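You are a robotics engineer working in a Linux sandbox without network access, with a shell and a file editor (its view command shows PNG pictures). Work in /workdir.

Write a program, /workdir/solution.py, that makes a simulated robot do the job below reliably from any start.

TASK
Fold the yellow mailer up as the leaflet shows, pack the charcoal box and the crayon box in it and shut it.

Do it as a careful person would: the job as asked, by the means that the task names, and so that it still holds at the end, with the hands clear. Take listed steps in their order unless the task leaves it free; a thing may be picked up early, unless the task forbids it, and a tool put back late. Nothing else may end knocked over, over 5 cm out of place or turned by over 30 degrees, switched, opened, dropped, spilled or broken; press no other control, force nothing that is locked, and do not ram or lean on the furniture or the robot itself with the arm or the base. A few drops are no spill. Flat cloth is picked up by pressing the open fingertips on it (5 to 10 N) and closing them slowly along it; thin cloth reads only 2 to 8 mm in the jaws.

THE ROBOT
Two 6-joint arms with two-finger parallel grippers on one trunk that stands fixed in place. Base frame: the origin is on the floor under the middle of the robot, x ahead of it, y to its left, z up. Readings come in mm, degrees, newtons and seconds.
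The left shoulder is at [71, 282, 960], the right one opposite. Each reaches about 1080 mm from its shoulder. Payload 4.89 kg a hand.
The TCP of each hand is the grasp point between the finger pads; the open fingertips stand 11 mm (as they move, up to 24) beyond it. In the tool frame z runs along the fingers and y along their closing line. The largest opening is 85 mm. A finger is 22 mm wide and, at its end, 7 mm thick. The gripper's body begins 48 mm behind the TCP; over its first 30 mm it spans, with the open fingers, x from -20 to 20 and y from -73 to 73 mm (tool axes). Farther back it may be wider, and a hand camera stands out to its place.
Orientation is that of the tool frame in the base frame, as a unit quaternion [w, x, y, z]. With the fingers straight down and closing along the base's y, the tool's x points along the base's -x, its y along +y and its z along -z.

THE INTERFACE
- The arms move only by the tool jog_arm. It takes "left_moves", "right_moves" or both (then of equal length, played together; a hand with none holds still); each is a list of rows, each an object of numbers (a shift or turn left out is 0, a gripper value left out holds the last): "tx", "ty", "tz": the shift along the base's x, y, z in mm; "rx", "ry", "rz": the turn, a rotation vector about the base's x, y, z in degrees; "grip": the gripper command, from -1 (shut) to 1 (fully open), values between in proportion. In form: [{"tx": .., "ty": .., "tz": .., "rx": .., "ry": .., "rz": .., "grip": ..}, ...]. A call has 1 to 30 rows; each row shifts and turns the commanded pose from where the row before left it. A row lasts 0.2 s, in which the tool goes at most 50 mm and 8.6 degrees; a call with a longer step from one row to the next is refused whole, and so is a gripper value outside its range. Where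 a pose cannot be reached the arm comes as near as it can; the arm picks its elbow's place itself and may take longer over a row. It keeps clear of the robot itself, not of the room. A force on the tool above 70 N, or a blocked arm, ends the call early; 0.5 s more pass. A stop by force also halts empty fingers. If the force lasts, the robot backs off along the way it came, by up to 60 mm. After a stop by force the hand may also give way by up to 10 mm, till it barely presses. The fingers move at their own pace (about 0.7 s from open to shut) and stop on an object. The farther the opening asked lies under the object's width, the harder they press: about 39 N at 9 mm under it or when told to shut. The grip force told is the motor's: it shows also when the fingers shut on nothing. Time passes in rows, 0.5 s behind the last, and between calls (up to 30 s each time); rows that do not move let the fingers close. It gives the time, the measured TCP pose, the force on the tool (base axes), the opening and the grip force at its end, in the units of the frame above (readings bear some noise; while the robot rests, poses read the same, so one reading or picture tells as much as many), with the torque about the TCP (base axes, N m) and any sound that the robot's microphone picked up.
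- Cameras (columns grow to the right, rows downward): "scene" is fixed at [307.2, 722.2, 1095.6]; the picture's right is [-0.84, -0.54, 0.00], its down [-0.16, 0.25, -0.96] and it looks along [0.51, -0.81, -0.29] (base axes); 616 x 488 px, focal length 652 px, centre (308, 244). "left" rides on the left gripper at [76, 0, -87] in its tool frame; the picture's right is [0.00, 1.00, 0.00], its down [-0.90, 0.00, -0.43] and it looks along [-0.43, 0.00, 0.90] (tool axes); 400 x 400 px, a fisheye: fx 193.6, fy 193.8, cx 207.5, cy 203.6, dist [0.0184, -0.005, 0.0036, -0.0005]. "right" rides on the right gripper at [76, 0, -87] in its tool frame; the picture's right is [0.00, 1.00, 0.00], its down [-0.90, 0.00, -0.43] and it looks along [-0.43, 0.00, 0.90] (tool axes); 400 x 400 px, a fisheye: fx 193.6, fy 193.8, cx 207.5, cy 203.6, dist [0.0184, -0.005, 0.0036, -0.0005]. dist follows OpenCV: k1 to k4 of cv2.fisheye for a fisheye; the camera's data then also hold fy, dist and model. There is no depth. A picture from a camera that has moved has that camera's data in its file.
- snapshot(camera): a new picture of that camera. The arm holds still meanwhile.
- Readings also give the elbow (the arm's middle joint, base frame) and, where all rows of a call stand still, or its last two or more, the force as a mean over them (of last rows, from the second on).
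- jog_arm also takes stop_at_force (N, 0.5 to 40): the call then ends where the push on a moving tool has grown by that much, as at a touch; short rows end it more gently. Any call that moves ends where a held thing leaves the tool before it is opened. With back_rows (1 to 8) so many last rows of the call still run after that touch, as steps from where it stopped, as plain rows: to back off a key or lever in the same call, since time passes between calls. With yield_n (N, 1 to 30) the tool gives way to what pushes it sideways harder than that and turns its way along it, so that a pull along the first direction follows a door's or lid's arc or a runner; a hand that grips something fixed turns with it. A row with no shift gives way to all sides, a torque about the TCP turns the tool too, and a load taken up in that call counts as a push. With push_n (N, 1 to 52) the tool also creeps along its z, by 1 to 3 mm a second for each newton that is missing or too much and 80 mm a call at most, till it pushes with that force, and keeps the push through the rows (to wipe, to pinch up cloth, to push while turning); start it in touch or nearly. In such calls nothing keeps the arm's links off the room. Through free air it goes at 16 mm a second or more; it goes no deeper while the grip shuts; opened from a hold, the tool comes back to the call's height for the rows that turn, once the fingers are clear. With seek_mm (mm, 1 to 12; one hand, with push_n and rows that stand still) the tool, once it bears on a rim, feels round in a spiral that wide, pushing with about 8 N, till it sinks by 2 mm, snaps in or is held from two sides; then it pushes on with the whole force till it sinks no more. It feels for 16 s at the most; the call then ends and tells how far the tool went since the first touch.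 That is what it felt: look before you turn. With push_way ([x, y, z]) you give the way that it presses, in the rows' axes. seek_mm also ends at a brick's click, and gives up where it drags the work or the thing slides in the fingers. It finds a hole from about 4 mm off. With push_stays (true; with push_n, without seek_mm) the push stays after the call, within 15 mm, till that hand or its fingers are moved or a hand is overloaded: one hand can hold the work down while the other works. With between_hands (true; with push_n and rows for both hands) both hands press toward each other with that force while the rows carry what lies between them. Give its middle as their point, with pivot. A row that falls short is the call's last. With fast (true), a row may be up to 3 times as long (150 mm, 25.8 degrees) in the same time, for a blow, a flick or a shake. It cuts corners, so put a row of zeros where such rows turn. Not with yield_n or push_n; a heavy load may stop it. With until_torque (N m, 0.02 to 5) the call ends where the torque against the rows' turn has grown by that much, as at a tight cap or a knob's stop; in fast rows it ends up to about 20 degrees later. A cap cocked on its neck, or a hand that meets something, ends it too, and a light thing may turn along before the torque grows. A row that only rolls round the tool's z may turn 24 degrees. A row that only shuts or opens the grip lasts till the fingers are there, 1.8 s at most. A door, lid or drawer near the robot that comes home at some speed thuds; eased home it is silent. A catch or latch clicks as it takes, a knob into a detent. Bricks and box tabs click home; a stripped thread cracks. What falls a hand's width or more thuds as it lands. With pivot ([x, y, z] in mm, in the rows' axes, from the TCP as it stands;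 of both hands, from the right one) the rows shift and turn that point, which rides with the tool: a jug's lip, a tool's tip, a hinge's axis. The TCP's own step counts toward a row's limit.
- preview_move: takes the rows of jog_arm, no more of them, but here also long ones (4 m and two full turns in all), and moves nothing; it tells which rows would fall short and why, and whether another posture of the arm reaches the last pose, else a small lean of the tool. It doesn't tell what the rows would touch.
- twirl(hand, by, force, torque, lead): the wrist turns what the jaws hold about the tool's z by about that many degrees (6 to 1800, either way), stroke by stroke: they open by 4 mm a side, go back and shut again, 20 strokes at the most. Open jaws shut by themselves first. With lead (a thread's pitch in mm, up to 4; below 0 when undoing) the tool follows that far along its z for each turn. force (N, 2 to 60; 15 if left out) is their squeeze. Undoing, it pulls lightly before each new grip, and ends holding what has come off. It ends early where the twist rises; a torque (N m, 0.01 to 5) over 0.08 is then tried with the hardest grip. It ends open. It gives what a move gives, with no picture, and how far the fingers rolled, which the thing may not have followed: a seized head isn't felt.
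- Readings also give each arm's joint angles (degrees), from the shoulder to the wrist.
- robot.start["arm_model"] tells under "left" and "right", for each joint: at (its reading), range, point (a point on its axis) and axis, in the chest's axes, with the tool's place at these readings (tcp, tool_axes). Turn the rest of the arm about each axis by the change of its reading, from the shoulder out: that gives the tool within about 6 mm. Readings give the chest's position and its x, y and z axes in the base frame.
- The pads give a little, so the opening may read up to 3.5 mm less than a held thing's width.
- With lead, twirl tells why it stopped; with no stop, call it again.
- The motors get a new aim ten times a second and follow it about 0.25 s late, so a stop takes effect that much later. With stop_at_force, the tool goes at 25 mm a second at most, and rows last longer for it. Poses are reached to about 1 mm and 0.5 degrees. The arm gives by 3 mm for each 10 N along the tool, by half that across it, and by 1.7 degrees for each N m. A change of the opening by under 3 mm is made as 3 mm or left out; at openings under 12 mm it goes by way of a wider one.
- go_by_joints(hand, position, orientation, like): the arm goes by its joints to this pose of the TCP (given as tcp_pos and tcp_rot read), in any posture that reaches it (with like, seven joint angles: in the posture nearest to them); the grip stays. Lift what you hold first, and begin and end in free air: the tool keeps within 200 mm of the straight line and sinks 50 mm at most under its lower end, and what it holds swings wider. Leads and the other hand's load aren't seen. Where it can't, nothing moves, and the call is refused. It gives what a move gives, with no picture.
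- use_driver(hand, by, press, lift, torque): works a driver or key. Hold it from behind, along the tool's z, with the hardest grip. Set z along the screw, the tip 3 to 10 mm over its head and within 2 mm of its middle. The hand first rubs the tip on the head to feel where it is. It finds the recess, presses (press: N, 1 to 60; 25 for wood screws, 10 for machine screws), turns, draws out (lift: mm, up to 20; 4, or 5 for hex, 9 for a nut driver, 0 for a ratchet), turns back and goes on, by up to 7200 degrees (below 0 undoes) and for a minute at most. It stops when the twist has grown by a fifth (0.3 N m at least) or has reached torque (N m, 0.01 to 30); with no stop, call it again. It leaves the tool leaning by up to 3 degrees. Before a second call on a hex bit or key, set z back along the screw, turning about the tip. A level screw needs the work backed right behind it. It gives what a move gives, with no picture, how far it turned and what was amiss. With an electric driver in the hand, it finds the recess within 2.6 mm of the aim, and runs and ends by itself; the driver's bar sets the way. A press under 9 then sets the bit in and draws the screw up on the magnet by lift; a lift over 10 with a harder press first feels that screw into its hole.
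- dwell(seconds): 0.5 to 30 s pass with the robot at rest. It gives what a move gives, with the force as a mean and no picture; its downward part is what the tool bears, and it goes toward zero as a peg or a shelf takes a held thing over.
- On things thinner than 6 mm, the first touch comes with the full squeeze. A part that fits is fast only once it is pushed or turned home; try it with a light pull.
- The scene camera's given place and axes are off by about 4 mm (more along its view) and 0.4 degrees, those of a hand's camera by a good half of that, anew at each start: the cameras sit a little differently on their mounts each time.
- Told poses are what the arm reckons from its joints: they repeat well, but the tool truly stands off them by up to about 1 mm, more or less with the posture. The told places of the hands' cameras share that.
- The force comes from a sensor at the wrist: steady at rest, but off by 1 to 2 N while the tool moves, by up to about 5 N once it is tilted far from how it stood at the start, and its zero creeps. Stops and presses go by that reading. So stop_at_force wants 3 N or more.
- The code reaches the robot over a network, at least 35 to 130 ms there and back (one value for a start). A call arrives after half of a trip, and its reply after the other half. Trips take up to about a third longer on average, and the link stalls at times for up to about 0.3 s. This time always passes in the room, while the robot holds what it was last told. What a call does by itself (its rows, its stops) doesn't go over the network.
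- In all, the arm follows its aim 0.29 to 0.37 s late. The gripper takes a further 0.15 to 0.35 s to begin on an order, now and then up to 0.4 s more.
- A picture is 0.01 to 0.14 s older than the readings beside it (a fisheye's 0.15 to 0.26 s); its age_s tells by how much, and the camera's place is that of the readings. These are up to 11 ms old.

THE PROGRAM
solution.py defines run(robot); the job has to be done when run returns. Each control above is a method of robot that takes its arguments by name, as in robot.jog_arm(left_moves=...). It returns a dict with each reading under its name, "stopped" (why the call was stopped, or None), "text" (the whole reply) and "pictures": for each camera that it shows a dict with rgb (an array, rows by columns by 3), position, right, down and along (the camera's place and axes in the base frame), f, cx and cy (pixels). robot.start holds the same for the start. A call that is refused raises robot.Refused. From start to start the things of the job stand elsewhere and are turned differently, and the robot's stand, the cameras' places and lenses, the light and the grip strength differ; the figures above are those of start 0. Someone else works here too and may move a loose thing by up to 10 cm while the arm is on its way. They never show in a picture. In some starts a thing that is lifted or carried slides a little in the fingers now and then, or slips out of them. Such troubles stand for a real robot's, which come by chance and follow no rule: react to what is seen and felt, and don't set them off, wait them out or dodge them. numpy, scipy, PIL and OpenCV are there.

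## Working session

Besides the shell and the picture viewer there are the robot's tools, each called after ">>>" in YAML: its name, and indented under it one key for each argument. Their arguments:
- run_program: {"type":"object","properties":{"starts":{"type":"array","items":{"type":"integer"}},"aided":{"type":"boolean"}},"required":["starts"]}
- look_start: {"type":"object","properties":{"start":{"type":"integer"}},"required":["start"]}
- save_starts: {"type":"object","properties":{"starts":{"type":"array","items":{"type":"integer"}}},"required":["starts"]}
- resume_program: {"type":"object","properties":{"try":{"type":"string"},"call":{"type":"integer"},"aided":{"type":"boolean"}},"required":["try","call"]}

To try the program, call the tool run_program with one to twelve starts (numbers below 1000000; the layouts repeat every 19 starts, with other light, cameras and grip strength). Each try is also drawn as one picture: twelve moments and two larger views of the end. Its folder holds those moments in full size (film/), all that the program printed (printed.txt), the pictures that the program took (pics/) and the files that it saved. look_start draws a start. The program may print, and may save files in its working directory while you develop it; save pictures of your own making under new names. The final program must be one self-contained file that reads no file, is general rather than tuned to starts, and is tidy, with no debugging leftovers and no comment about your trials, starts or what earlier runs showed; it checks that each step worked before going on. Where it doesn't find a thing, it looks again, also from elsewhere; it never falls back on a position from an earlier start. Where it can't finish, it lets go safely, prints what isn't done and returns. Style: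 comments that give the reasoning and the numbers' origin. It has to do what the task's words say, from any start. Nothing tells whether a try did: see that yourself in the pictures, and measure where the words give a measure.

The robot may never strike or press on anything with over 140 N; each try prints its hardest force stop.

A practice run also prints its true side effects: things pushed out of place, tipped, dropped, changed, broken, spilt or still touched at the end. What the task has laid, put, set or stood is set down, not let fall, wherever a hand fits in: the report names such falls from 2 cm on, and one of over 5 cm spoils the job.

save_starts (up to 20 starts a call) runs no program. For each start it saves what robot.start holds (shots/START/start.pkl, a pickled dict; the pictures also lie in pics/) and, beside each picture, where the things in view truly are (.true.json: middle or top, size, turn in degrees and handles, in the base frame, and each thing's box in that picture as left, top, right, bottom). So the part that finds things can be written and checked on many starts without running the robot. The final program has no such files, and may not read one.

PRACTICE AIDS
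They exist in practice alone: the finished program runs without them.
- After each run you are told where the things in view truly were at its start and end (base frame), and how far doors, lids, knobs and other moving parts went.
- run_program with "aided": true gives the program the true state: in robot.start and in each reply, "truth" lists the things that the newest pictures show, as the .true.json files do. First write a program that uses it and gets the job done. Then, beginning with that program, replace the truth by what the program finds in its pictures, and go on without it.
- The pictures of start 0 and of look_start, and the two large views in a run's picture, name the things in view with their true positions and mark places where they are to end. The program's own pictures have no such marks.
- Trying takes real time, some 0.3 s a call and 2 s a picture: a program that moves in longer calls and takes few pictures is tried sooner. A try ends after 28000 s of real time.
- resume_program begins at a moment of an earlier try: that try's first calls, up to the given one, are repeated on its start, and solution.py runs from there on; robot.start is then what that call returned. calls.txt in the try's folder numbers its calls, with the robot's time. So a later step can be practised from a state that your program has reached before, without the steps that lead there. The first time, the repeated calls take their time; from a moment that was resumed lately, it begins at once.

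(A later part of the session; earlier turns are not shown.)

```bash
cd /workdir && cat mk.py && cat src/a_base.py
```

```text
#!/usr/bin/env python3
"""mk.py final | dev [stop_at] | resume TRY STEP [stop_at]   (steps by number; SPLIT="fn fn" logs each station)"""
import sys,glob,pickle,os
src=''.join(open(f).read() for f in sorted(glob.glob('/workdir/src/*.py')))
a=sys.argv[1:]
if a[0]!='final':
    resume=''
    if a[0]=='resume':
        t,_,st=a[1].partition('.'); d=glob.glob(f'/workdir/runs/{int(t):03d}_start{st or "*"}')[0]; m=pickle.load(open(glob.glob(d+'/**/marks.pkl',recursive=True)[0],'rb'))[int(a[2])]
        resume=m.hex(); print(d.split('/')[-1],'call',pickle.loads(m)['n']); a=a[2:]
    src+=open('/workdir/dev/hook.py').read()+f'SPLIT={os.environ.get("SPLIT","").split()!r}\nRESUME={resume!r}\nSTOP_AT={(int(a[1]) if len(a)>1 else None)!r}\n'
compile(src,'solution.py','exec'); open('/workdir/solution.py','w').write(src)
from contextlib import suppress
from functools import partial

import cv2
import numpy as np
from scipy.spatial.transform import Rotation

TABLE = 740.0                      # height of the table top in the base frame
X, Y, Z = np.eye(3)
LEFT, RIGHT = -1, 1                # a side of the mailer, and the hand that works on it
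FRONT, BACK = -1, 1
HAND = {LEFT: 'left', RIGHT: 'right'}
END = {FRONT: 'front', BACK: 'back'}


class Failed(Exception):
    """The job can't go on."""


class Setback(Failed):
    """Something went wrong that another try may mend."""


class Slipped(Setback):
    """What the fingers were to hold has left them."""


class Blocked(Setback):
    """A hand ran into something, or could not get where it was sent."""


# ---------------------------------------------------------------- geometry

def sin(degrees):
    return np.sin(np.radians(degrees))


def cos(degrees):
    return np.cos(np.radians(degrees))


def ray(degrees):
    return np.array([cos(degrees), sin(degrees)])


def wrap(degrees, period=360):
    return (degrees + period / 2) % period - period / 2


def unit(v):
    return np.asarray(v, float) / np.linalg.norm(v)


def rot(axis, degrees):
    x, y, z = unit(axis)
    k = np.array([[0, -z, y], [z, 0, -x], [-y, x, 0]])
    return np.eye(3) + sin(degrees) * k + (1 - cos(degrees)) * k @ k


def turn_of(R):
    """The rotation vector of R, in degrees."""
    return np.degrees(Rotation.from_matrix(R).as_rotvec())


def turned(vector):
    """The rotation matrix of a rotation vector in degrees."""
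    return Rotation.from_rotvec(np.radians(vector)).as_matrix()


class Frame:
    """Axes of a thing on the table. For the mailer: u along its length to the right,
    v from the front wall toward the lid, h up from the table; the origin under the base's middle."""

    def __init__(self, x, y, yaw):
        self.origin, self.yaw, self.R = np.array([x, y, TABLE]), yaw, rot(Z, yaw)
        self.U, self.V = self.R[:, 0], self.R[:, 1]

    def way(self, u, v, h):
        return self.R @ np.array([u, v, h], float)

    def at(self, u, v, h):
        return self.origin + self.way(u, v, h)

    def local(self, point):
        return (point - self.origin) @ self.R

    def tool(self, fingers, camera):
        """Tool axes with the fingers along one way and the camera toward another."""
        return tool_axes(self.way(*fingers), self.way(*camera))


def tool_axes(fingers, camera):
    z = unit(fingers)
    x = unit(camera - z * (camera @ z))
    return np.stack([x, np.cross(z, x), z], 1)


DOWN = tool_axes(-Z, -X)


def tip_reach(width):
    """How far the fingertips stand beyond the TCP: they swing on 57 mm links, 11 open, 24 shut."""
    return np.sqrt(57 ** 2 - (width / 2 - 5) ** 2) - 32.4


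def place(point, R, width, spot=(0, 0, 0)):
    """The pose (TCP, axes, opening) that puts a spot of the hand on a point.
    The spot is given in tool axes from the middle between the fingertips."""
    return point - R @ (np.array(spot, float) + [0, 0, tip_reach(width)]), R, width
```

```bash
cd /workdir && cat src/d_job.py
```

```text
# ---------------------------------------------------------------- the job

# The blank is folded square before the robot, the lid away from it. There the base lies on the table,
# the flat lid ends short of the leaflet, and both hands reach all of it.
BENCH = Frame(645, 0, -90)


def pad_pose(point, out, camera, lean, width=85):
    """The edge of the outer pad's tip on a point, the hand leaning outward and closing along out."""
    R = tool_axes(-out * sin(lean) - Z * cos(lean), camera)
    return place(point, R, width, (0, np.sign(R[:, 1] @ out) * width / 2, 0))


def scoop_pose(crease, out, camera, r, a, width=85, lean=45):
    """The outer pad's tip against a flap's underside, r from its crease, when it stands at a degrees."""
    across, up = r * ray(a) + CARD / 2 * ray(a - 90)
    return pad_pose(crease + out * across + Z * (CARD / 2 + up), out, camera, lean, width)


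def against(point, normal, R, gap=0):
    """The shut fingertips (22 by 13 mm) laid against the card whose middle passes through a point."""
    return place(point + normal * (CARD / 2 + gap + 11 * abs(normal @ R[:, 0]) + 6.5 * abs(normal @ R[:, 1])), R, 0)


def backed(pose, by, up=0):
    """A pose drawn back along the fingers, and raised."""
    return pose[0] - pose[1][:, 2] * by + Z * up, pose[1], pose[2]


def about(pose, point, axis, degrees):
    R = rot(axis, degrees)
    return point + R @ (pose[0] - point), R @ pose[1], pose[2]


def side_point(outer, top, inner, r, off=CARD / 2):
    """(u, h) of a point on a side flap's underside, r along the inner wall, with its creases at these angles."""
    way = outer + top + inner
    return (90.8, 1.5) + 61 * ray(outer) + 6.7 * ray(outer + top) + r * ray(way) + off * ray(way - 90)


def lid_point(lid, r, flap=0, beyond=0, off=0):
    """(v, h) of a point r along the lid and beyond that along the tuck flap, off the card's middle."""
    return (53.5, 62.5) + r * ray(90 + lid) + beyond * ray(90 + lid + flap) + off * ray(lid + flap)


def side_creases(s):
    return [f'{HAND[s]} {part}' for part in ('outer wall', 'wall top', 'inner wall')]


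class Job:
    """One hand holds the mailer down while the other folds. A crease springs back by almost half of
    its fold, less if it is held for some seconds, so each is folded far past where it is to stay."""

    def __init__(self, robot):
        self.arms = Arms(robot)
        self.state = {}            # the mailer's place, its creases' angles and the cameras' true mounts
        self.boxes = {}            # name -> where it was last seen
        self.hand_for = {}         # name -> the hand on that box's side
        self.pinching = None       # the hand that holds the upright lid

    @property
    def M(self):
        return frame_of(self.state)

    def angle(self, crease):
        return self.state.get(crease, 0)

    def mounts(self):
        return {key: value for key, value in self.state.items() if isinstance(key, tuple)}

    # -------- looking

    def view_from(self, s, pose):
        self.arms.travel(s, pose, rest=2)
        self.arms.adopt(s)
        return self.arms.view(s)

    def survey(self, x=700, y=230):
        """Both cameras high over the table, tipped forward so that the fingers hide little of it."""
        for s in HAND:
            self.arms.travel(s, (np.array([x, -s * y, TABLE + 280]), rot(Y, -10) @ DOWN, 85), rest=2)
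        return [self.arms.view(s) for s in HAND]

    def find(self, thing, state, views=None):
        """Search the whole table for the flat blank or a box, from up to three places."""
        for x, y in ((700, 230), (620, 380), (780, 170)):
            found, share = locate(views or self.survey(x, y), thing, {**state, **self.mounts()})
            if share > .5:
                return found
            views = None
        raise Failed(f'the {thing} is not to be seen')

    def find_all(self):
        views = self.survey()
        self.state = self.find('mailer', {}, views)
        self.boxes = {name: self.find(name, {'h': 0}, views) for name in BOXES}
        self.hand_for = dict(zip(sorted(BOXES, key=lambda name: self.boxes[name]['y']), (RIGHT, LEFT)))

    def calibrate(self):
        """The cameras sit about 2 mm and 0.2 degrees off their told places. The flat blank, seen from
        several sides and heights, shows by how much. Tells whether it fitted all the pictures."""
        M, views = self.M, []
        for s in HAND:
            for u, v, h, fingers, camera in ((30, 60, 130, (-s * .15, 0, -1), (s, -.2, 0)),
                                             (20, 90, 50, (0, 0, -1), (0, -1, 0)),
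                                             (90, 60, 130, (0, 0, -1), (-s, -.3, 0))):
                views.append(self.view_from(s, place(M.at(s * u, v, h), M.tool(fingers, camera), 85)))
            views.append(self.view_from(s, self.perch(s)))
        spread = {(s, i): 2.5 if i < 3 else .3 for s in HAND for i in range(6)}
        state, share = fit(views, 'mailer', self.state, {'x': 10, 'y': 10, 'yaw': 3, **spread})
        if share > .7:
            self.state = state
        return share > .7

    def perch(self, s):
        """Where a hand waits: beside the mailer, clear of the upright lid and the other hand."""
        return place(self.M.at(s * 175, -15, 135), self.M.tool((-s * .4, .1, -.9), (0, -1, 0)), 85)

    def look(self, hands, creases=(), guesses=((),)):
        """Measure the mailer anew. Each guess gives angles at which the creases just worked may
        stand now, the hoped-for ones first. Gives those creases' angles."""
        guesses = [dict(zip(creases, guess)) for guess in guesses]
        for _ in range(3):
            M, views = self.M, []
            for s in hands:        # from the side for the front and back, from the front for the sides
                aside = place(M.at(s * 235, -5, 125), M.tool((-s * .4, .08, -.9), (-s, -.15, 0)), 85)
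                views += [self.view_from(s, aside), self.view_from(s, self.perch(s))]
            state, share = measure(views, self.state, guesses)
            if share > .6:
                self.state = state
                return [state[crease] for crease in creases]
            # It has been moved or pushed away. Find it from high above, then look again from near by.
            self.let_go()
            self.state, hands = relocate(self.survey(), self.state, guesses), HAND
        raise Failed('the mailer does not look as it should')

    # -------- holding and letting go

    def hold(self, s, point, R, width, spot, force, *approach):
        self.arms.travel(s, *approach, place(point + Z * 4, R, width, spot))
        self.arms.bear_down(s, force)

    def withdraw(self, s):
        """Let go of the mailer and rise out of its walls, along the fingers and then away to the side."""
        arms = self.arms
        if s in arms.pressing:
            arms.let_up(s)
        if s == self.pinching or arms.holds(s):
            arms.grip(s, min(85, arms.width(s) + 30))
        if s == self.pinching:
            arms.shift(s, Z * 60)
            self.pinching = None
        out = backed(arms.aim[s], 40, 50)
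        arms.move(s, out, (out[0] + np.array([-15, -s * 90, 30]), *out[1:]))

    def leave(self, s):
        self.withdraw(s)
        self.arms.travel(s, self.perch(s))

    def let_go(self):
        """Free both hands, whatever they were doing. A box is first set down where it came from."""
        arms = self.arms
        for name, s in self.hand_for.items():
            if s == arms.carrying:
                with suppress(Setback):
                    arms.shift(s, Z * 25)
                    self.put_aside(name)
        arms.carrying = None
        for s in HAND:
            if arms.aim[s][0][2] < TABLE + 260:
                with suppress(Setback):
                    self.withdraw(s)

    def work_with(self, s):
        """Have the other hand press the base down within the walls, leaning away from this one."""
        if s in self.arms.pressing:
            self.leave(s)
            self.look([s])
        if -s not in self.arms.pressing:
            M = self.M
            R = M.tool((s * sin(15), sin(4), -1), (-s, 0, 0))
            way_in = [place(M.at(-s * u, v, h), R, 0) for u, v, h in ((130, -35, 170), (50, -10, 110), (40, -2, 70))]
            self.hold(-s, M.at(-s * 28, -2, CARD), R, 0, (10, 0, 0), 25, *way_in)

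    # -------- the boxes

    def pick(self, name, along=0):
        """Take a box across its width, so far along from its middle, and lift it just off the table."""
        arms, s, width = self.arms, self.hand_for[name], BOXES[name][1]

        def over(h, opening):
            return place(np.array([box['x'], box['y'], TABLE + h]) + R[:, 0] * along, R, opening)
        for _ in range(4):         # it may be moved while the hand is on its way, so it is measured from just above
            box = self.boxes[name]
            R = rot(Z, wrap(box['yaw'], 180)) @ DOWN
            arms.travel(s, over(130, 85))
            seen, share = locate([self.view_from(s, over(50, 85))], name, {**box, **self.mounts()})
            if share < .5:
                arms.shift(s, Z * 150)
                self.boxes[name] = self.find(name, box)
                continue
            self.boxes[name], turn = seen, wrap(seen['yaw'] - box['yaw'], 180)
            if np.hypot(seen['x'] - box['x'], seen['y'] - box['y']) + abs(turn) < 20:
                break
        else:
            raise Failed(f'the {name} is not where it is seen from above')
        box, R = seen, rot(Z, turn) @ R
        arms.move(s, over(26, width + 26), speed=15)
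        if arms.move(s, over(5, width + 26), speed=5, touch=8):
            raise Blocked(f'the fingers came down on the {name}')
        # 4 mm under its width the carton is held with 10 to 20 N, which does it no harm.
        arms.move(s, over(5, width + 6), over(5, width - 4), rest=4)
        arms.carrying = s
        arms.move(s, over(14, width - 4), speed=5, rest=2)

    def set_down(self, s, spread):
        """Lower what is carried till it bears on something, and open the fingers by spread."""
        arms = self.arms
        arms.shift(s, -Z * 14, speed=2.5, touch=4)
        arms.carrying = None
        arms.grip(s, arms.aim[s][2] + spread, rest=4)

    def siding(self, name):
        """A box's place outside the circle that the blank sweeps (235 mm) and the hands' room round it."""
        s = self.hand_for[name]
        return np.array([690, -s * max(380, -s * self.M.at(0, 45, 0)[1] + 305), TABLE])

    def put_aside(self, name):
        """Bring the carried box to its siding, as low as it is, so that a slip would do no harm."""
        arms, s = self.arms, self.hand_for[name]
        p, R, width = arms.aim[s]
        spot = self.siding(name)
        low = place(spot + Z * 14, DOWN, width)
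        arms.travel(s, (np.append(low[0][:2], p[2]), DOWN, width), low, speed=25, rest=1)
        self.set_down(s, 26)
        self.boxes[name].update(x=spot[0], y=spot[1], yaw=0)
        arms.shift(s, Z * 120)

    def park(self, name):
        self.pick(name)
        self.put_aside(name)

    def parked(self, name):
        box = self.boxes[name] = self.find(name, self.boxes[name], [self.arms.view(self.hand_for[name])])
        return np.linalg.norm(frame_of(box).origin - self.siding(name)) < 30

    # -------- bringing the blank before the robot

    def drag(self, goal):
        """Slide the flat blank toward a goal under the shut fingertips of both hands."""
        arms, start = self.arms, self.M
        turn = wrap(goal.yaw - start.yaw)

        def on_the_way(f):
            middle = start.at(0, 45, 0) * (1 - f) + goal.at(0, 45, 0) * f
            return Frame(*(middle - rot(Z, start.yaw + turn * f) @ (0, 45, 0))[:2], start.yaw + turn * f)
        # Two spots well inside the card, within reach, and side by side far enough for both hands.
        card = np.zeros((600, 600), np.uint8)
        for _, _, _, outline in PANELS.values():
            cv2.fillPoly(card, [np.round(outline[:, :2] + 300).astype(np.int32)], 1)
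        inside = cv2.distanceTransform(cv2.dilate(card, np.ones((3, 3), np.uint8)), cv2.DIST_L2, 5)[::10, ::10] >= 25
        spots = np.array([(u * 10 - 300, v * 10 - 300, CARD) for v, u in np.argwhere(inside)])
        track = np.stack([F.origin + spots @ F.R.T for F in map(on_the_way, (0, .5, 1))])
        reachable = (track[..., 0].min(0) > 600) & (track[..., 0].max(0) < 830)
        if not reachable.any():
            raise Failed('the blank is out of reach')
        spots, x, y = spots[reachable], track[:, reachable, 0], track[:, reachable, 1]
        score = (np.minimum((y[:, :, None] - y[:, None]).min(0), 260) - .15 * abs(x[1, :, None] - x[1])
                 - .1 * abs(y[1, :, None] + y[1] - 2 * on_the_way(.5).at(0, 45, 0)[1]))
        spot = dict(zip((LEFT, RIGHT), spots[list(np.unravel_index(score.argmax(), score.shape))]))

        def both(*stations):
            return {s: [place(on_the_way(f).at(*spot[s]) + Z * up, rot(Z, turn * (f - .5)) @ DOWN, 0)
                        for f, up in stations] for s in HAND}
        arms.go(both((0, 90), (0, 6)))
        arms.go(both((0, -5)), speed=5, rest=2)        # about 10 N a hand
        arms.go(both(*((f, -5) for f in np.linspace(.1, 1, 10))), speed=12, rest=1)
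        arms.go(both((1, 5), (1, 90)))

    def on_bench(self):
        return abs(wrap(BENCH.yaw - self.M.yaw)) < 3 and np.linalg.norm(BENCH.origin - self.M.origin) < 10

    def square_up(self):
        """The card lags behind the fingers, so it is measured and slid again till it lies right."""
        for _ in range(7):
            self.state = self.find('mailer', self.state)
            turn = wrap(BENCH.yaw - self.M.yaw)
            if self.on_bench():
                return
            if abs(turn) < 60:
                self.drag(BENCH)
            else:                  # in strokes of under 60 degrees, with the far edge kept short of the leaflet
                F = Frame(0, 0, self.M.yaw + turn / (abs(turn) // 60 + 1))
                far = max((outline @ F.R[0]).max() for _, _, _, outline in PANELS.values())
                self.drag(Frame(905 - far, -F.at(0, 45, 0)[1], F.yaw))
        raise Blocked('the blank does not follow the fingers')

    def squared(self):
        self.state = self.find('mailer', self.state, [self.arms.view(s) for s in HAND])
        return self.on_bench() and self.calibrate()

    # -------- the front and back walls

    def lift_edge(self, s, crease, out, length, camera, push):
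        """Raise a flap that lies flat. No finger gets under it, but a pad pressed on its cut edge takes
        it along by friction, to 48 degrees. It springs back to about 15."""
        arms = self.arms

        def pad(r, h):
            return pad_pose(crease + out * r + Z * h, out, camera, 5)
        arms.travel(s, pad(length + 6, 110), pad(length + 6, 8), rest=2)
        for more in (1, 1.25, 1.5):
            arms.adopt(s)
            zero = arms.force(s)
            # The edge is only 3 mm high, so the table's true height is felt first.
< truncated lines 318-432 >
...r(-10, 40, 6)
        arms.travel(s, backed(start, back), backed(start, 40), start)
        arms.move(s, *map(finger, (*range(0, top - 5, 15), top)), speed=9)
        arms.wait(4)
        arms.move(s, *map(finger, (top - 15, 120, 100, 80, 65)), backed(finger(65), back), speed=20)

    def ear(self, s, e):
        """Pushed low down, the ear bends its wall outward least. From 153 degrees it comes back to 88."""
        M, wall = self.M, self.angle(f'{END[e]} wall')
        up, inward = M.way(0, e * cos(wall), sin(wall)), M.way(0, -e * sin(wall), cos(wall))

        def finger(a, r=34, gap=0):
            point = M.at(s * 87.5, e * 54, 1.5) + up * 11 + (s * M.U * cos(a) + inward * sin(a)) * r
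            R = self.sweeper(s, a, (-5, 0, 18) if e == BACK else (5, 0, -5))
            p = against(point, s * M.U * sin(a) - inward * cos(a), R, gap)[0]
            return np.append(p[:2], TABLE + 13 - R[2, 2] * tip_reach(0)), R, 0
        self.sweep(s, finger, 153, 130)

    def ears(self, s):
        self.work_with(s)
        for e, end in END.items():
            if self.angle(f'{HAND[s]} {end} ear') < 50:
                self.ear(s, e)

    def ears_are_in(self, s):
        creases = [f'{HAND[s]} {end} ear' for end in END.values()]
        return min(self.look([s], creases, ((88, 88), (88, 5), (5, 88), (5, 5)))) >= 50

    # -------- the side walls

    def nudge(self, s, e):
        """Push the front or back wall upright again. Leaning out, it tips its ears up into the side wall's fold."""
        M = self.M
        R = M.tool((-s * .78, -.45, -.43), (0, -.8, .6)) if e == BACK else M.tool((-s * .5, .45, -.74), (0, -1, 0))

        def finger(a):
            return against(M.at(s * 62, e * (54 + 48 * cos(a)), 1.5 + 48 * sin(a)), M.way(0, e * sin(a), -cos(a)), R)
        way_in = backed(finger(55), 110, 70), backed(finger(55), 90), finger(55)
        self.arms.travel(s, *way_in)
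        self.arms.move(s, finger(75), finger(91), speed=6, rest=10)
        self.arms.move(s, finger(75), *way_in[::-1], speed=25)
        self.state[f'{END[e]} wall'] = 82

    def flap_height(self, s):
        """How high a side flap's free edge stands over the table."""
        return side_point(*map(self.angle, side_creases(s)), 60)[1]

    def raise_side(self, s):
        """Lift a side flap, till it stays high enough for the shut fingers to get under it."""
        self.work_with(s)
        arms, M = self.arms, self.M
        for e, end in END.items():
            if self.angle(f'{end} wall') < 81:
                self.nudge(s, e)

        def under(u, h):
            return pad_pose(M.at(s * u, 0, h), s * M.U, -M.V, 45)
        self.get_under(s, M.at(s * 151.8, 0, 0), s * M.U, 66.7, -M.V, 10, self.flap_height(s))
        curl = [under(*side_point(outer, 18, 5, 36)) for outer in (10, 25, 40, 52, 64)]
        arms.move(s, under(205, 5), *curl, speed=8, rest=3)
        arms.move(s, *curl[3:0:-1], under(235, 25), under(245, 70), speed=15)

    def side_is_raised(self, s):
        self.look([s], side_creases(s), ((28, 1, 16), (0, 0, 10)))
        return self.flap_height(s) > 35

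    def roll_side(self, s):
        """Stand the outer wall up, roll the inner wall over the ears, and squeeze the two together."""
        self.work_with(s)
        arms, M = self.arms, self.M

        def inner_pad(point, lean=45, width=0):
            R = M.tool((-s * sin(lean), sin(5), -cos(lean)), (0, -1, 0))
            return place(M.at(s * point[0], 0, point[1]), R, width, (0, -np.sign(R[:, 1] @ M.U) * s * width / 2, 0))

        def astride(top, inner, r, lean=45):           # the other pad's tip lies on the outer wall
            point = side_point(89.5, top, inner, r)
            return inner_pad(point, lean, (92.8 - point[0]) / cos(lean))
        arms.travel(s, inner_pad((245, 90)), inner_pad((235, 14)))
        arms.move(s, inner_pad((200, 15)), *(inner_pad(side_point(outer, 12, 4, r, 7))
                                             for outer, r in ((30, 28), (52, 22), (74, 16))), speed=9)
        # Of the two creases at the wall's top, the one that gives first grows softer and takes the whole
        # bend. That must be the outer one, or the tabs stay too high; so the pad pushes close to them.
        close = 9 if self.angle(side_creases(s)[2]) < 45 else 0
        arms.move(s, astride(22, 10, close + 4), astride(45, 12, close + 1), astride(70, 14, close),
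                  astride(95, 18, close, 43), astride(120, 22, close, 38), speed=5, turn=4, rest=8)
        arms.move(s, astride(100, 46, 22, 25), astride(97, 54, 38, 12), astride(92, 62, 52, 0), speed=6, turn=4, rest=2)
        # The tabs drag on the base, so the hand eases up while it squeezes, then pushes them into their slots.
        R, arms.clicked = arms.aim[s][1], False
        for width, h in ((25, 16), (21, 17.5), (17, 19), (13, 20.5), (10, 22), (7, 23), (4, 20), (4, 17), (4, 14)):
            arms.move(s, place(M.at(s * (92.3 - max(width, 9.6) / 2), 0, h), R, width), rest=3)
            if arms.clicked:
                break
        arms.move(s, place(M.at(s * 87.5, 0, 22), R, 5), place(M.at(s * 87.5, 0, 24), R, 30), rest=4)
        arms.move(s, place(M.at(s * 87.5, 0, 80), R, 30), place(M.at(s * 130, -10, 120), R, 30))

    def side_is_rolled(self, s):
        """A wall whose tabs have missed their slots springs out to about 50 degrees."""
        rolled = self.look([s], side_creases(s), ((89.6, 82, 97), (50, 40, 72), (45, 5, 25)))[0] > 80
        if rolled:
            self.state.update(zip(side_creases(s), (89.6, 82, 97)))
        return rolled

    def lock_side(self, s):
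        """Press a rolled wall's top (66 mm high) till its tabs click into the base."""
        arms, M = self.arms, self.M
        if arms.clicked:
            return
        R = M.tool((0, sin(5), -1), (0, -1, 0))
        arms.travel(s, *(place(M.at(s * 86.5, 0, h), R, 0) for h in (110, 70)), rest=3)
        zero = arms.force(s)[2]
        for h in range(63, 38, -3):
            arms.move(s, place(M.at(s * 86.5, 0, h), R, 0), rest=2)
            if arms.clicked or arms.force(s)[2] - zero > 45:
                break
        arms.move(s, place(M.at(s * 86.5, 0, 80), R, 0), speed=8)
        arms.shift(s, M.way(s * 40, -10, 40))

    def side_is_locked(self, s):
        """Without a click, a wall that has stood that push and still stands is home too."""
        for end in END.values():   # the wall's top has pressed the ears down, and with them these walls upright
            self.state[f'{end} wall'] = 88
        return self.side_is_rolled(s)

    # -------- packing

    def pack(self, name):
        """The crayon box goes crosswise on the base, the charcoal box lengthwise on top of it. So the
        hand (146 mm wide when open) fits in, and the boxes leave room for the wings and the tuck flap."""
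        arms, s, width = self.arms, self.hand_for[name], BOXES[name][1]
        for hand in list(arms.pressing):
            self.leave(hand)
            self.look(HAND)
        M = self.M
        if name == 'crayon box':
            R, along, v, floor = M.tool(-Z, (0, -1, 0)), 10, -6, CARD
        else:
            R, along, v, floor = M.tool(-Z, (s, 0, 0)), 0, -13, CARD + 17

        def hand(u, v, h, opening=width - 4):
            return place(M.at(s * u, v, h), R, opening)
        self.pick(name, along)
        arms.travel(s, hand(230, -35, 14), hand(185, -35, 84), hand(0, -35, 84), hand(0, v, 84), speed=25)
        if arms.move(s, hand(0, v, floor + 14), speed=5, rest=1, touch=8):
            raise Blocked(f'the {name} does not go in')
        self.set_down(s, 11)
        arms.move(s, hand(0, v, 70, width + 7), hand(0, -35, 95, width + 7), hand(180, -35, 130, width + 7), speed=15)

    def packed(self, name):
        self.look(HAND)
        M, s = self.M, self.hand_for[name]
        view = self.view_from(s, place(M.at(s * 20, -25, 150), M.tool((0, .1, -1), (0, -1, 0)), 85))
        self.arms.travel(s, self.perch(s))
        floor = CARD + 17 * (name == 'charcoal box')
        seen, share = locate([view], name, {'h': floor, **self.mounts()})
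        u, v, _ = M.local(frame_of(seen).origin)
        if share > .35 and abs(u) < 65 and abs(v) < 35:
            return True
        self.boxes[name] = self.find(name, {'h': 0})
        return False

    # -------- the lid

    def pinch_lid(self, s):
        """Hold the upright lid from above, across the tuck flap's crease."""
        if self.pinching == s:
            return
        M = self.M
        R = M.tool(-Z, (s, 0, 0))
        self.arms.travel(s, *(place(M.at(s * u, v, h), R, 70) for u, v, h in ((190, -15, 245), (20, 55, 245), (20, 55, 150))))
        self.pinching = s
        self.arms.move(s, *(place(M.at(s * 20, 55, 150), R, width) for width in (20, 0)), speed=5, rest=4)
        if self.arms.width(s) < 1.5:
            raise Slipped('the lid is not between the pads')

    def wing(self, s):
        """The wings must stand a little inward, or they would land on the side walls."""
        M = self.M

        def finger(a, r=35, gap=0):
            return against(M.at(s * (79.8 + r * cos(a)), 55 - r * sin(a), 117), M.way(s * sin(a), cos(a), 0),
                           self.sweeper(s, a, (-5, 0, 18)), gap)
        if self.pinching == s:
            self.leave(s)
        self.pinch_lid(-s)
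        self.arms.move(s, place(M.at(s * 230, 20, 190), self.perch(s)[1], 0))
        self.sweep(s, finger, 170, 110)

    def wing_is_in(self, s):
        return self.look([s], [f'{HAND[s]} lid wing'], ([95], [5]))[0] > 80

    def hold_rim(self):
        """Press the right wall's top with both fingertips, leaning outward so that the lid passes by."""
        M = self.M
        R = M.tool((-sin(23), 0, -cos(23)), (1, 0, 0))
        self.hold(RIGHT, M.at(84.5, -4, 66), R, 64, (-11, 0, 0), 22,
                  place(M.at(170, -4, 150), R, 64), place(M.at(110, -4, 90), R, 64))

    def bend_flap(self):
        """Fold the tuck flap to 100 degrees only: its spring against the front wall is what keeps the lid shut."""
        arms, M = self.arms, self.M
        upright = M.tool(-Z, (LEFT, 0, 0))

        def on_flap(lid, flap, r=18, width=0):
            return place(M.at(-12, *lid_point(lid, 104.7, flap, r)), rot(M.U, lid + flap) @ upright, width)
        arms.grip(LEFT, 16, rest=2)
        arms.move(LEFT, on_flap(0, 0, width=16), on_flap(0, 0), speed=12, rest=4)
        arms.move(LEFT, *(on_flap(-a / 12, a) for a in range(5, 101, 5)), speed=10, turn=5, rest=4)
        arms.move(LEFT, *(on_flap((55 - a) / 5.4, a) for a in range(100, 54, -9)), speed=10, turn=5, rest=1)
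        arms.grip(LEFT, 20)
        arms.move(LEFT, on_flap(0, 55, 75, 20), speed=15)
        self.pinching, self.state['tuck flap'] = None, 52

    def shut_lid(self):
        """One pad pushes the lid over. The other bends the tuck flap to 118 degrees, so that its edge
        passes inside the front wall; then the lid is pressed home."""
        arms, M = self.arms, self.M
        upright = M.tool(-Z, (LEFT, 0, 0))

        def on_lid(lid, r, lean, width, off=1.5):
            R = rot(M.U, lean) @ upright
            return place(M.at(-12, *lid_point(lid, r, off=off)), R, width, (0, np.sign(R[:, 1] @ M.V) * width / 2, 0))

        def astride(lid, flap, r):
            span = lid_point(lid, 74.7, off=1.5) - lid_point(lid, 104.7, flap, r, 1.5)
            return on_lid(lid, 74.7, np.degrees(np.arctan2(span[1], span[0])), np.hypot(*span))
        if self.angle('tuck flap') < 30:
            self.pinch_lid(LEFT)
        self.hold_rim()
        if self.pinching:
            self.bend_flap()
        else:
            arms.travel(LEFT, place(M.at(-190, -15, 255), upright, 85))
        arms.move(LEFT, on_lid(0, 190, 0, 85, 10), on_lid(0, 92, -10, 85, 10), speed=25)
        arms.move(LEFT, *(on_lid(lid, r, -12, 85) for lid, r in ((0, 90), (10, 88), (20, 84), (30, 80), (40, 77), (48, 75))),
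                  speed=8)
        for flap, r in ((50, 44), (65, 40), (80, 36), (95, 32), (105, 30), (118, 29)):
            arms.move(LEFT, astride(48, flap, r), speed=6, turn=4, rest=2)
        arms.move(LEFT, *(astride(lid, 118, 29) for lid in (54, 60, 66)), speed=5, rest=2)
        width = arms.aim[LEFT][2]
        arms.move(LEFT, on_lid(66, 74.7, 15, width), on_lid(67, 74.7, 0, width), speed=6, turn=4)
        arms.move(LEFT, *(on_lid(lid, 80, -8, 30) for lid in (75, 83, 88, 92, 95)), speed=5, rest=5)
        arms.move(LEFT, on_lid(80, 80, -8, 30), speed=5)
        arms.shift(LEFT, M.way(-60, 0, 80))
        self.leave(RIGHT)

    def lid_is_shut(self):
        """A lid whose flap has missed the box springs half open."""
        return self.look(HAND, ('lid', 'tuck flap'), ((91, 88), (48, 62), (0, 52), (0, 0)))[0] > 84

    # -------- the whole

    def steps(self):
        """In the leaflet's order: what is to be done, the way to do it, and the check that it is."""
        def step(words, act, check, *which):
            return words, partial(act, *which), partial(check, *which)
        steps = [step(f'put the {name} aside', self.park, self.parked, name) for name in BOXES]
        steps += [step('lay the blank square', self.square_up, self.squared),
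                  step('fold up the back wall', self.back_wall, self.back_wall_stands),
                  step('fold up the front wall', self.front_wall, self.front_wall_stands)]
        steps += [step(f'fold in the {HAND[s]} ears', self.ears, self.ears_are_in, s) for s in (RIGHT, LEFT)]
        for s in (LEFT, RIGHT):
            steps += [step(f'raise the {HAND[s]} side', self.raise_side, self.side_is_raised, s),
                      step(f'roll in the {HAND[s]} wall', self.roll_side, self.side_is_rolled, s),
                      step(f'lock the {HAND[s]} wall', self.lock_side, self.side_is_locked, s)]
        steps += [step(f'pack the {name}', self.pack, self.packed, name) for name in BOXES]
        steps += [step(f'fold in the {HAND[s]} wing', self.wing, self.wing_is_in, s) for s in (LEFT, RIGHT)]
        return steps + [step('shut the lid', self.shut_lid, self.lid_is_shut)]

    def insist(self, words, act, check):
        """Do a step till its check passes, four times at most."""
        for _ in range(4):
            try:
                act()
            except Setback as setback:
                print(f'While trying to {words}: {setback}')
                self.let_go()
            try:
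                if check():
                    return
            except Setback:
                self.let_go()
        raise Failed(f'could not {words}')


def run(robot):
    job = Job(robot)
    todo = job.steps()
    try:
        job.find_all()
        while todo:
            job.insist(*todo[0])
            del todo[0]
        print('The mailer is folded, packed and shut.')
    except Failed as failure:
        job.let_go()
        print(f'Stopped, as {failure}. Not done:', ', '.join(words for words, _, _ in todo))
```

```bash
cd /workdir && cat src/c_arms.py && cat dev/lg.sh && ls dev runs
```

```text
# ---------------------------------------------------------------- moving

def blend(a, b, f):
    return a[0] + (b[0] - a[0]) * f, turned(turn_of(b[1] @ a[1].T) * f) @ a[1], a[2] + (b[2] - a[2]) * f


def swing(a, b):
    """Poses from a to b that never roll the camera through the far side, where the last joint ends."""
    def lean_and_roll(R):
        axis = np.cross(-Z, R[:, 2])
        lean = axis / max(np.linalg.norm(axis), 1e-9) * np.degrees(np.arctan2(np.linalg.norm(axis), -R[2, 2]))
        return np.append(lean, turn_of(turned(-lean) @ R @ DOWN.T)[2])
    first, last = lean_and_roll(a[1]), lean_and_roll(b[1])
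    poses = []
    for f in np.linspace(0, 1, int(np.linalg.norm(last - first) / 7.5) + 2)[1:]:
        k = first + (last - first) * f
        poses.append((a[0] + (b[0] - a[0]) * f, turned(k[:3]) @ rot(Z, k[3]) @ DOWN, a[2] + (b[2] - a[2]) * f))
    return poses


class Arms:
    """Takes the hands through poses (TCP, tool axes, opening) and keeps track of what they were told."""

    STIFFNESS = 2.4                # N per mm that a hand is sent into something fixed

    def __init__(self, robot):
        self.robot, self.reading = robot, robot.start
        self.aim = {s: self.pose(s) for s in HAND}
        self.pressing = {}         # hand -> the force with which it holds the mailer down
        self.carrying = None       # the hand that has a box
        self.clicked = False

    def pose(self, s):
        r, hand = self.reading, HAND[s]
        R = Rotation.from_quat(np.roll(r[hand + '_tcp_rot'], -1)).as_matrix()
        return np.array(r[hand + '_tcp_pos'], float), R, min(85, r[hand + '_width'])

    def force(self, s):
        return np.array(self.reading[HAND[s] + '_ft_force'], float)

    def width(self, s):
        return self.reading[HAND[s] + '_width']

    def holds(self, s):
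        """Whether the fingers squeeze something; their force shows also when they are shut on nothing."""
        return self.width(s) > 1.5 and self.reading[HAND[s] + '_finger_force'] > 1.5

    def adopt(self, *hands):
        """Take the measured poses as the commanded ones."""
        for s in hands:
            self.aim[s] = (*self.pose(s)[:2], self.aim[s][2])

    def jog(self, steps, **options):
        """One call of jog_arm; each step holds a pose for every hand that moves. Tells why it stopped."""
        rows = {HAND[s] + '_moves': [] for s in steps[0]}
        for step in steps:
            for s, (p, R, width) in step.items():
                change = np.round([*(p - self.aim[s][0]), *turn_of(R @ self.aim[s][1].T)], 4)
                row = dict(zip(('tx', 'ty', 'tz', 'rx', 'ry', 'rz'), map(float, change)))
                if abs(width - self.aim[s][2]) > 1e-6:
                    row['grip'] = float(np.clip(width / 42.5 - 1, -1, 1))
                rows[HAND[s] + '_moves'].append(row)
                self.aim[s] = p, R, width
        try:
            self.reading = self.robot.jog_arm(**rows, **options)
        except self.robot.Refused as refusal:
            self.aim = {s: self.pose(s) for s in HAND}
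            raise Blocked(refusal) from None
        self.clicked |= 'click' in str(self.reading.get('heard'))
        return self.reading['stopped']

    def go(self, paths, speed=40, turn=8, rest=0, touch=None):
        """Take each hand along its path (all of one length), at most speed mm and turn degrees a row,
        then stand still for rest rows. With touch (N), end at such a push and tell whether one came."""
        here, steps = {s: self.aim[s] for s in paths}, []
        for poses in zip(*paths.values()):
            there = dict(zip(paths, poses))
            rows = max(max(np.linalg.norm(there[s][0] - here[s][0]) / speed, abs(there[s][2] - here[s][2]) / 20,
                           np.linalg.norm(turn_of(there[s][1] @ here[s][1].T)) / turn, 1) for s in paths)
            for f in np.linspace(0, 1, int(np.ceil(rows - 1e-6)) + 1)[1:]:
                steps.append({s: blend(here[s], there[s], f) for s in paths})
            here = there
        steps += [here] * rest
        while steps:
            part, steps = steps[:30], steps[30:]
            stopped = self.jog(part, **({'stop_at_force': touch} if touch else {}))
            if not stopped:
                continue
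            self.adopt(*HAND)
            if 'left the tool' not in stopped:
                if touch:
                    return True
                raise Blocked(stopped)
            if self.carrying in paths and not self.holds(self.carrying):
                self.carrying = None
                raise Slipped(stopped)
            # Card that slides between the pads also counts as a held thing leaving them. Go on from there.
            for s, force in self.pressing.items():
                if self.force(s)[2] < force / 2:
                    self.bear_down(s, force)
            done = np.argmin([sum(np.linalg.norm(step[s][0] - self.aim[s][0]) for s in paths) for step in part])
            left = part[done + 1:] + steps or [here]
            return self.go({s: [step[s] for step in left] for s in paths}, 48, 8.4, touch=touch)
        if self.carrying in paths and not self.holds(self.carrying):
            self.carrying = None
            raise Slipped('the fingers are empty')
        for s in paths:
            short, load = np.linalg.norm(self.pose(s)[0] - here[s][0]), np.linalg.norm(self.force(s))
            if short > 2.5 + load / 2 and load < 5:
                self.adopt(s)
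            if short > 30:
                raise Blocked(f'the {HAND[s]} hand fell {short:.0f} mm short')
        return False

    def move(self, s, *path, **how):
        return self.go({s: path}, **how)

    def travel(self, s, first, *path, **how):
        """Like move, where the first pose may be turned far from the present one."""
        return self.move(s, *swing(self.aim[s], first), *path, **how)

    def shift(self, s, by, **how):
        p, R, width = self.aim[s]
        return self.move(s, (p + by, R, width), **how)

    def grip(self, s, width, rest=3):
        self.move(s, (*self.aim[s][:2], width), rest=rest)

    def wait(self, seconds):
        self.reading = self.robot.dwell(seconds=seconds)

    def push_along(self, s, path, way, force):
        """One row for each pose of the path, while the hand keeps up a push along way."""
        self.jog([{s: pose} for pose in path], push_n=float(force), push_way=list(map(float, way)))
        self.adopt(s)

    def bear_down(self, s, force):
        """Press straight down from just above the work, and keep it up while the other hand works."""
        self.jog([{s: self.aim[s]}] * 10, push_n=force, push_way=[0, 0, -1], push_stays=True)
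        self.adopt(s)
        self.pressing[s] = force

    def let_up(self, s):
        """End a press. Its aim lies up to 15 mm under the hand."""
        self.pressing.pop(s, None)
        self.jog([{s: (self.aim[s][0] + Z * up, *self.aim[s][1:])} for up in (8, 16, 26, 26)])
        self.adopt(s)

    def view(self, s):
        shot = self.robot.snapshot(camera=HAND[s])['pictures'][HAND[s]]
        return View(shot, s, {hand: self.pose(hand) for hand in HAND})
#!/bin/sh
# lg.sh RUN FROM TO : the log between two steps (numbers), without the lines that tell nothing new
case $1 in *.*) st=${1#*.};; *) st='*';; esac
d=$(ls -d /workdir/runs/$(printf %03d ${1%.*})_start$st)
sed -n "/===== $2 /,/===== ${3:-zzz} /p" $d/log.txt | sed -E 's/ w0.0\/[0-9]+N//g' | cut -c1-190 | grep -v 'snap $' | grep -vE '^[0-9]+ [a-z_]+ ([LR]+|dwel) ([lr][-0-9,]* )?$'
dev:
cam.py
e1.py
e2.py
e3.py
e4.py
e5.py
e6.py
e7.py
e8.py
e9.py
fold.py
hook.py
last.sh
lg.sh
lib.py
lid.py
m.py
mont.py
off.py
pack.py
setup.py
t_measure.py
x1.py

runs:
002_start7
003_start7
004_start7
005_start7
006_start7
007_start7
008_start7
009_start7
010_start7
011_start7
012_start0
013_start0
014_start0
015_start0
016_start0
017_start0
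018_start0
019_start0
020_start0
021_start0
022_start0
023_start0
024_start0
025_start0
026_start0
027_start1
028_start1
029_start1
030_start1
031_start1
032_start1
033_start1
034_start14
034_start17
```

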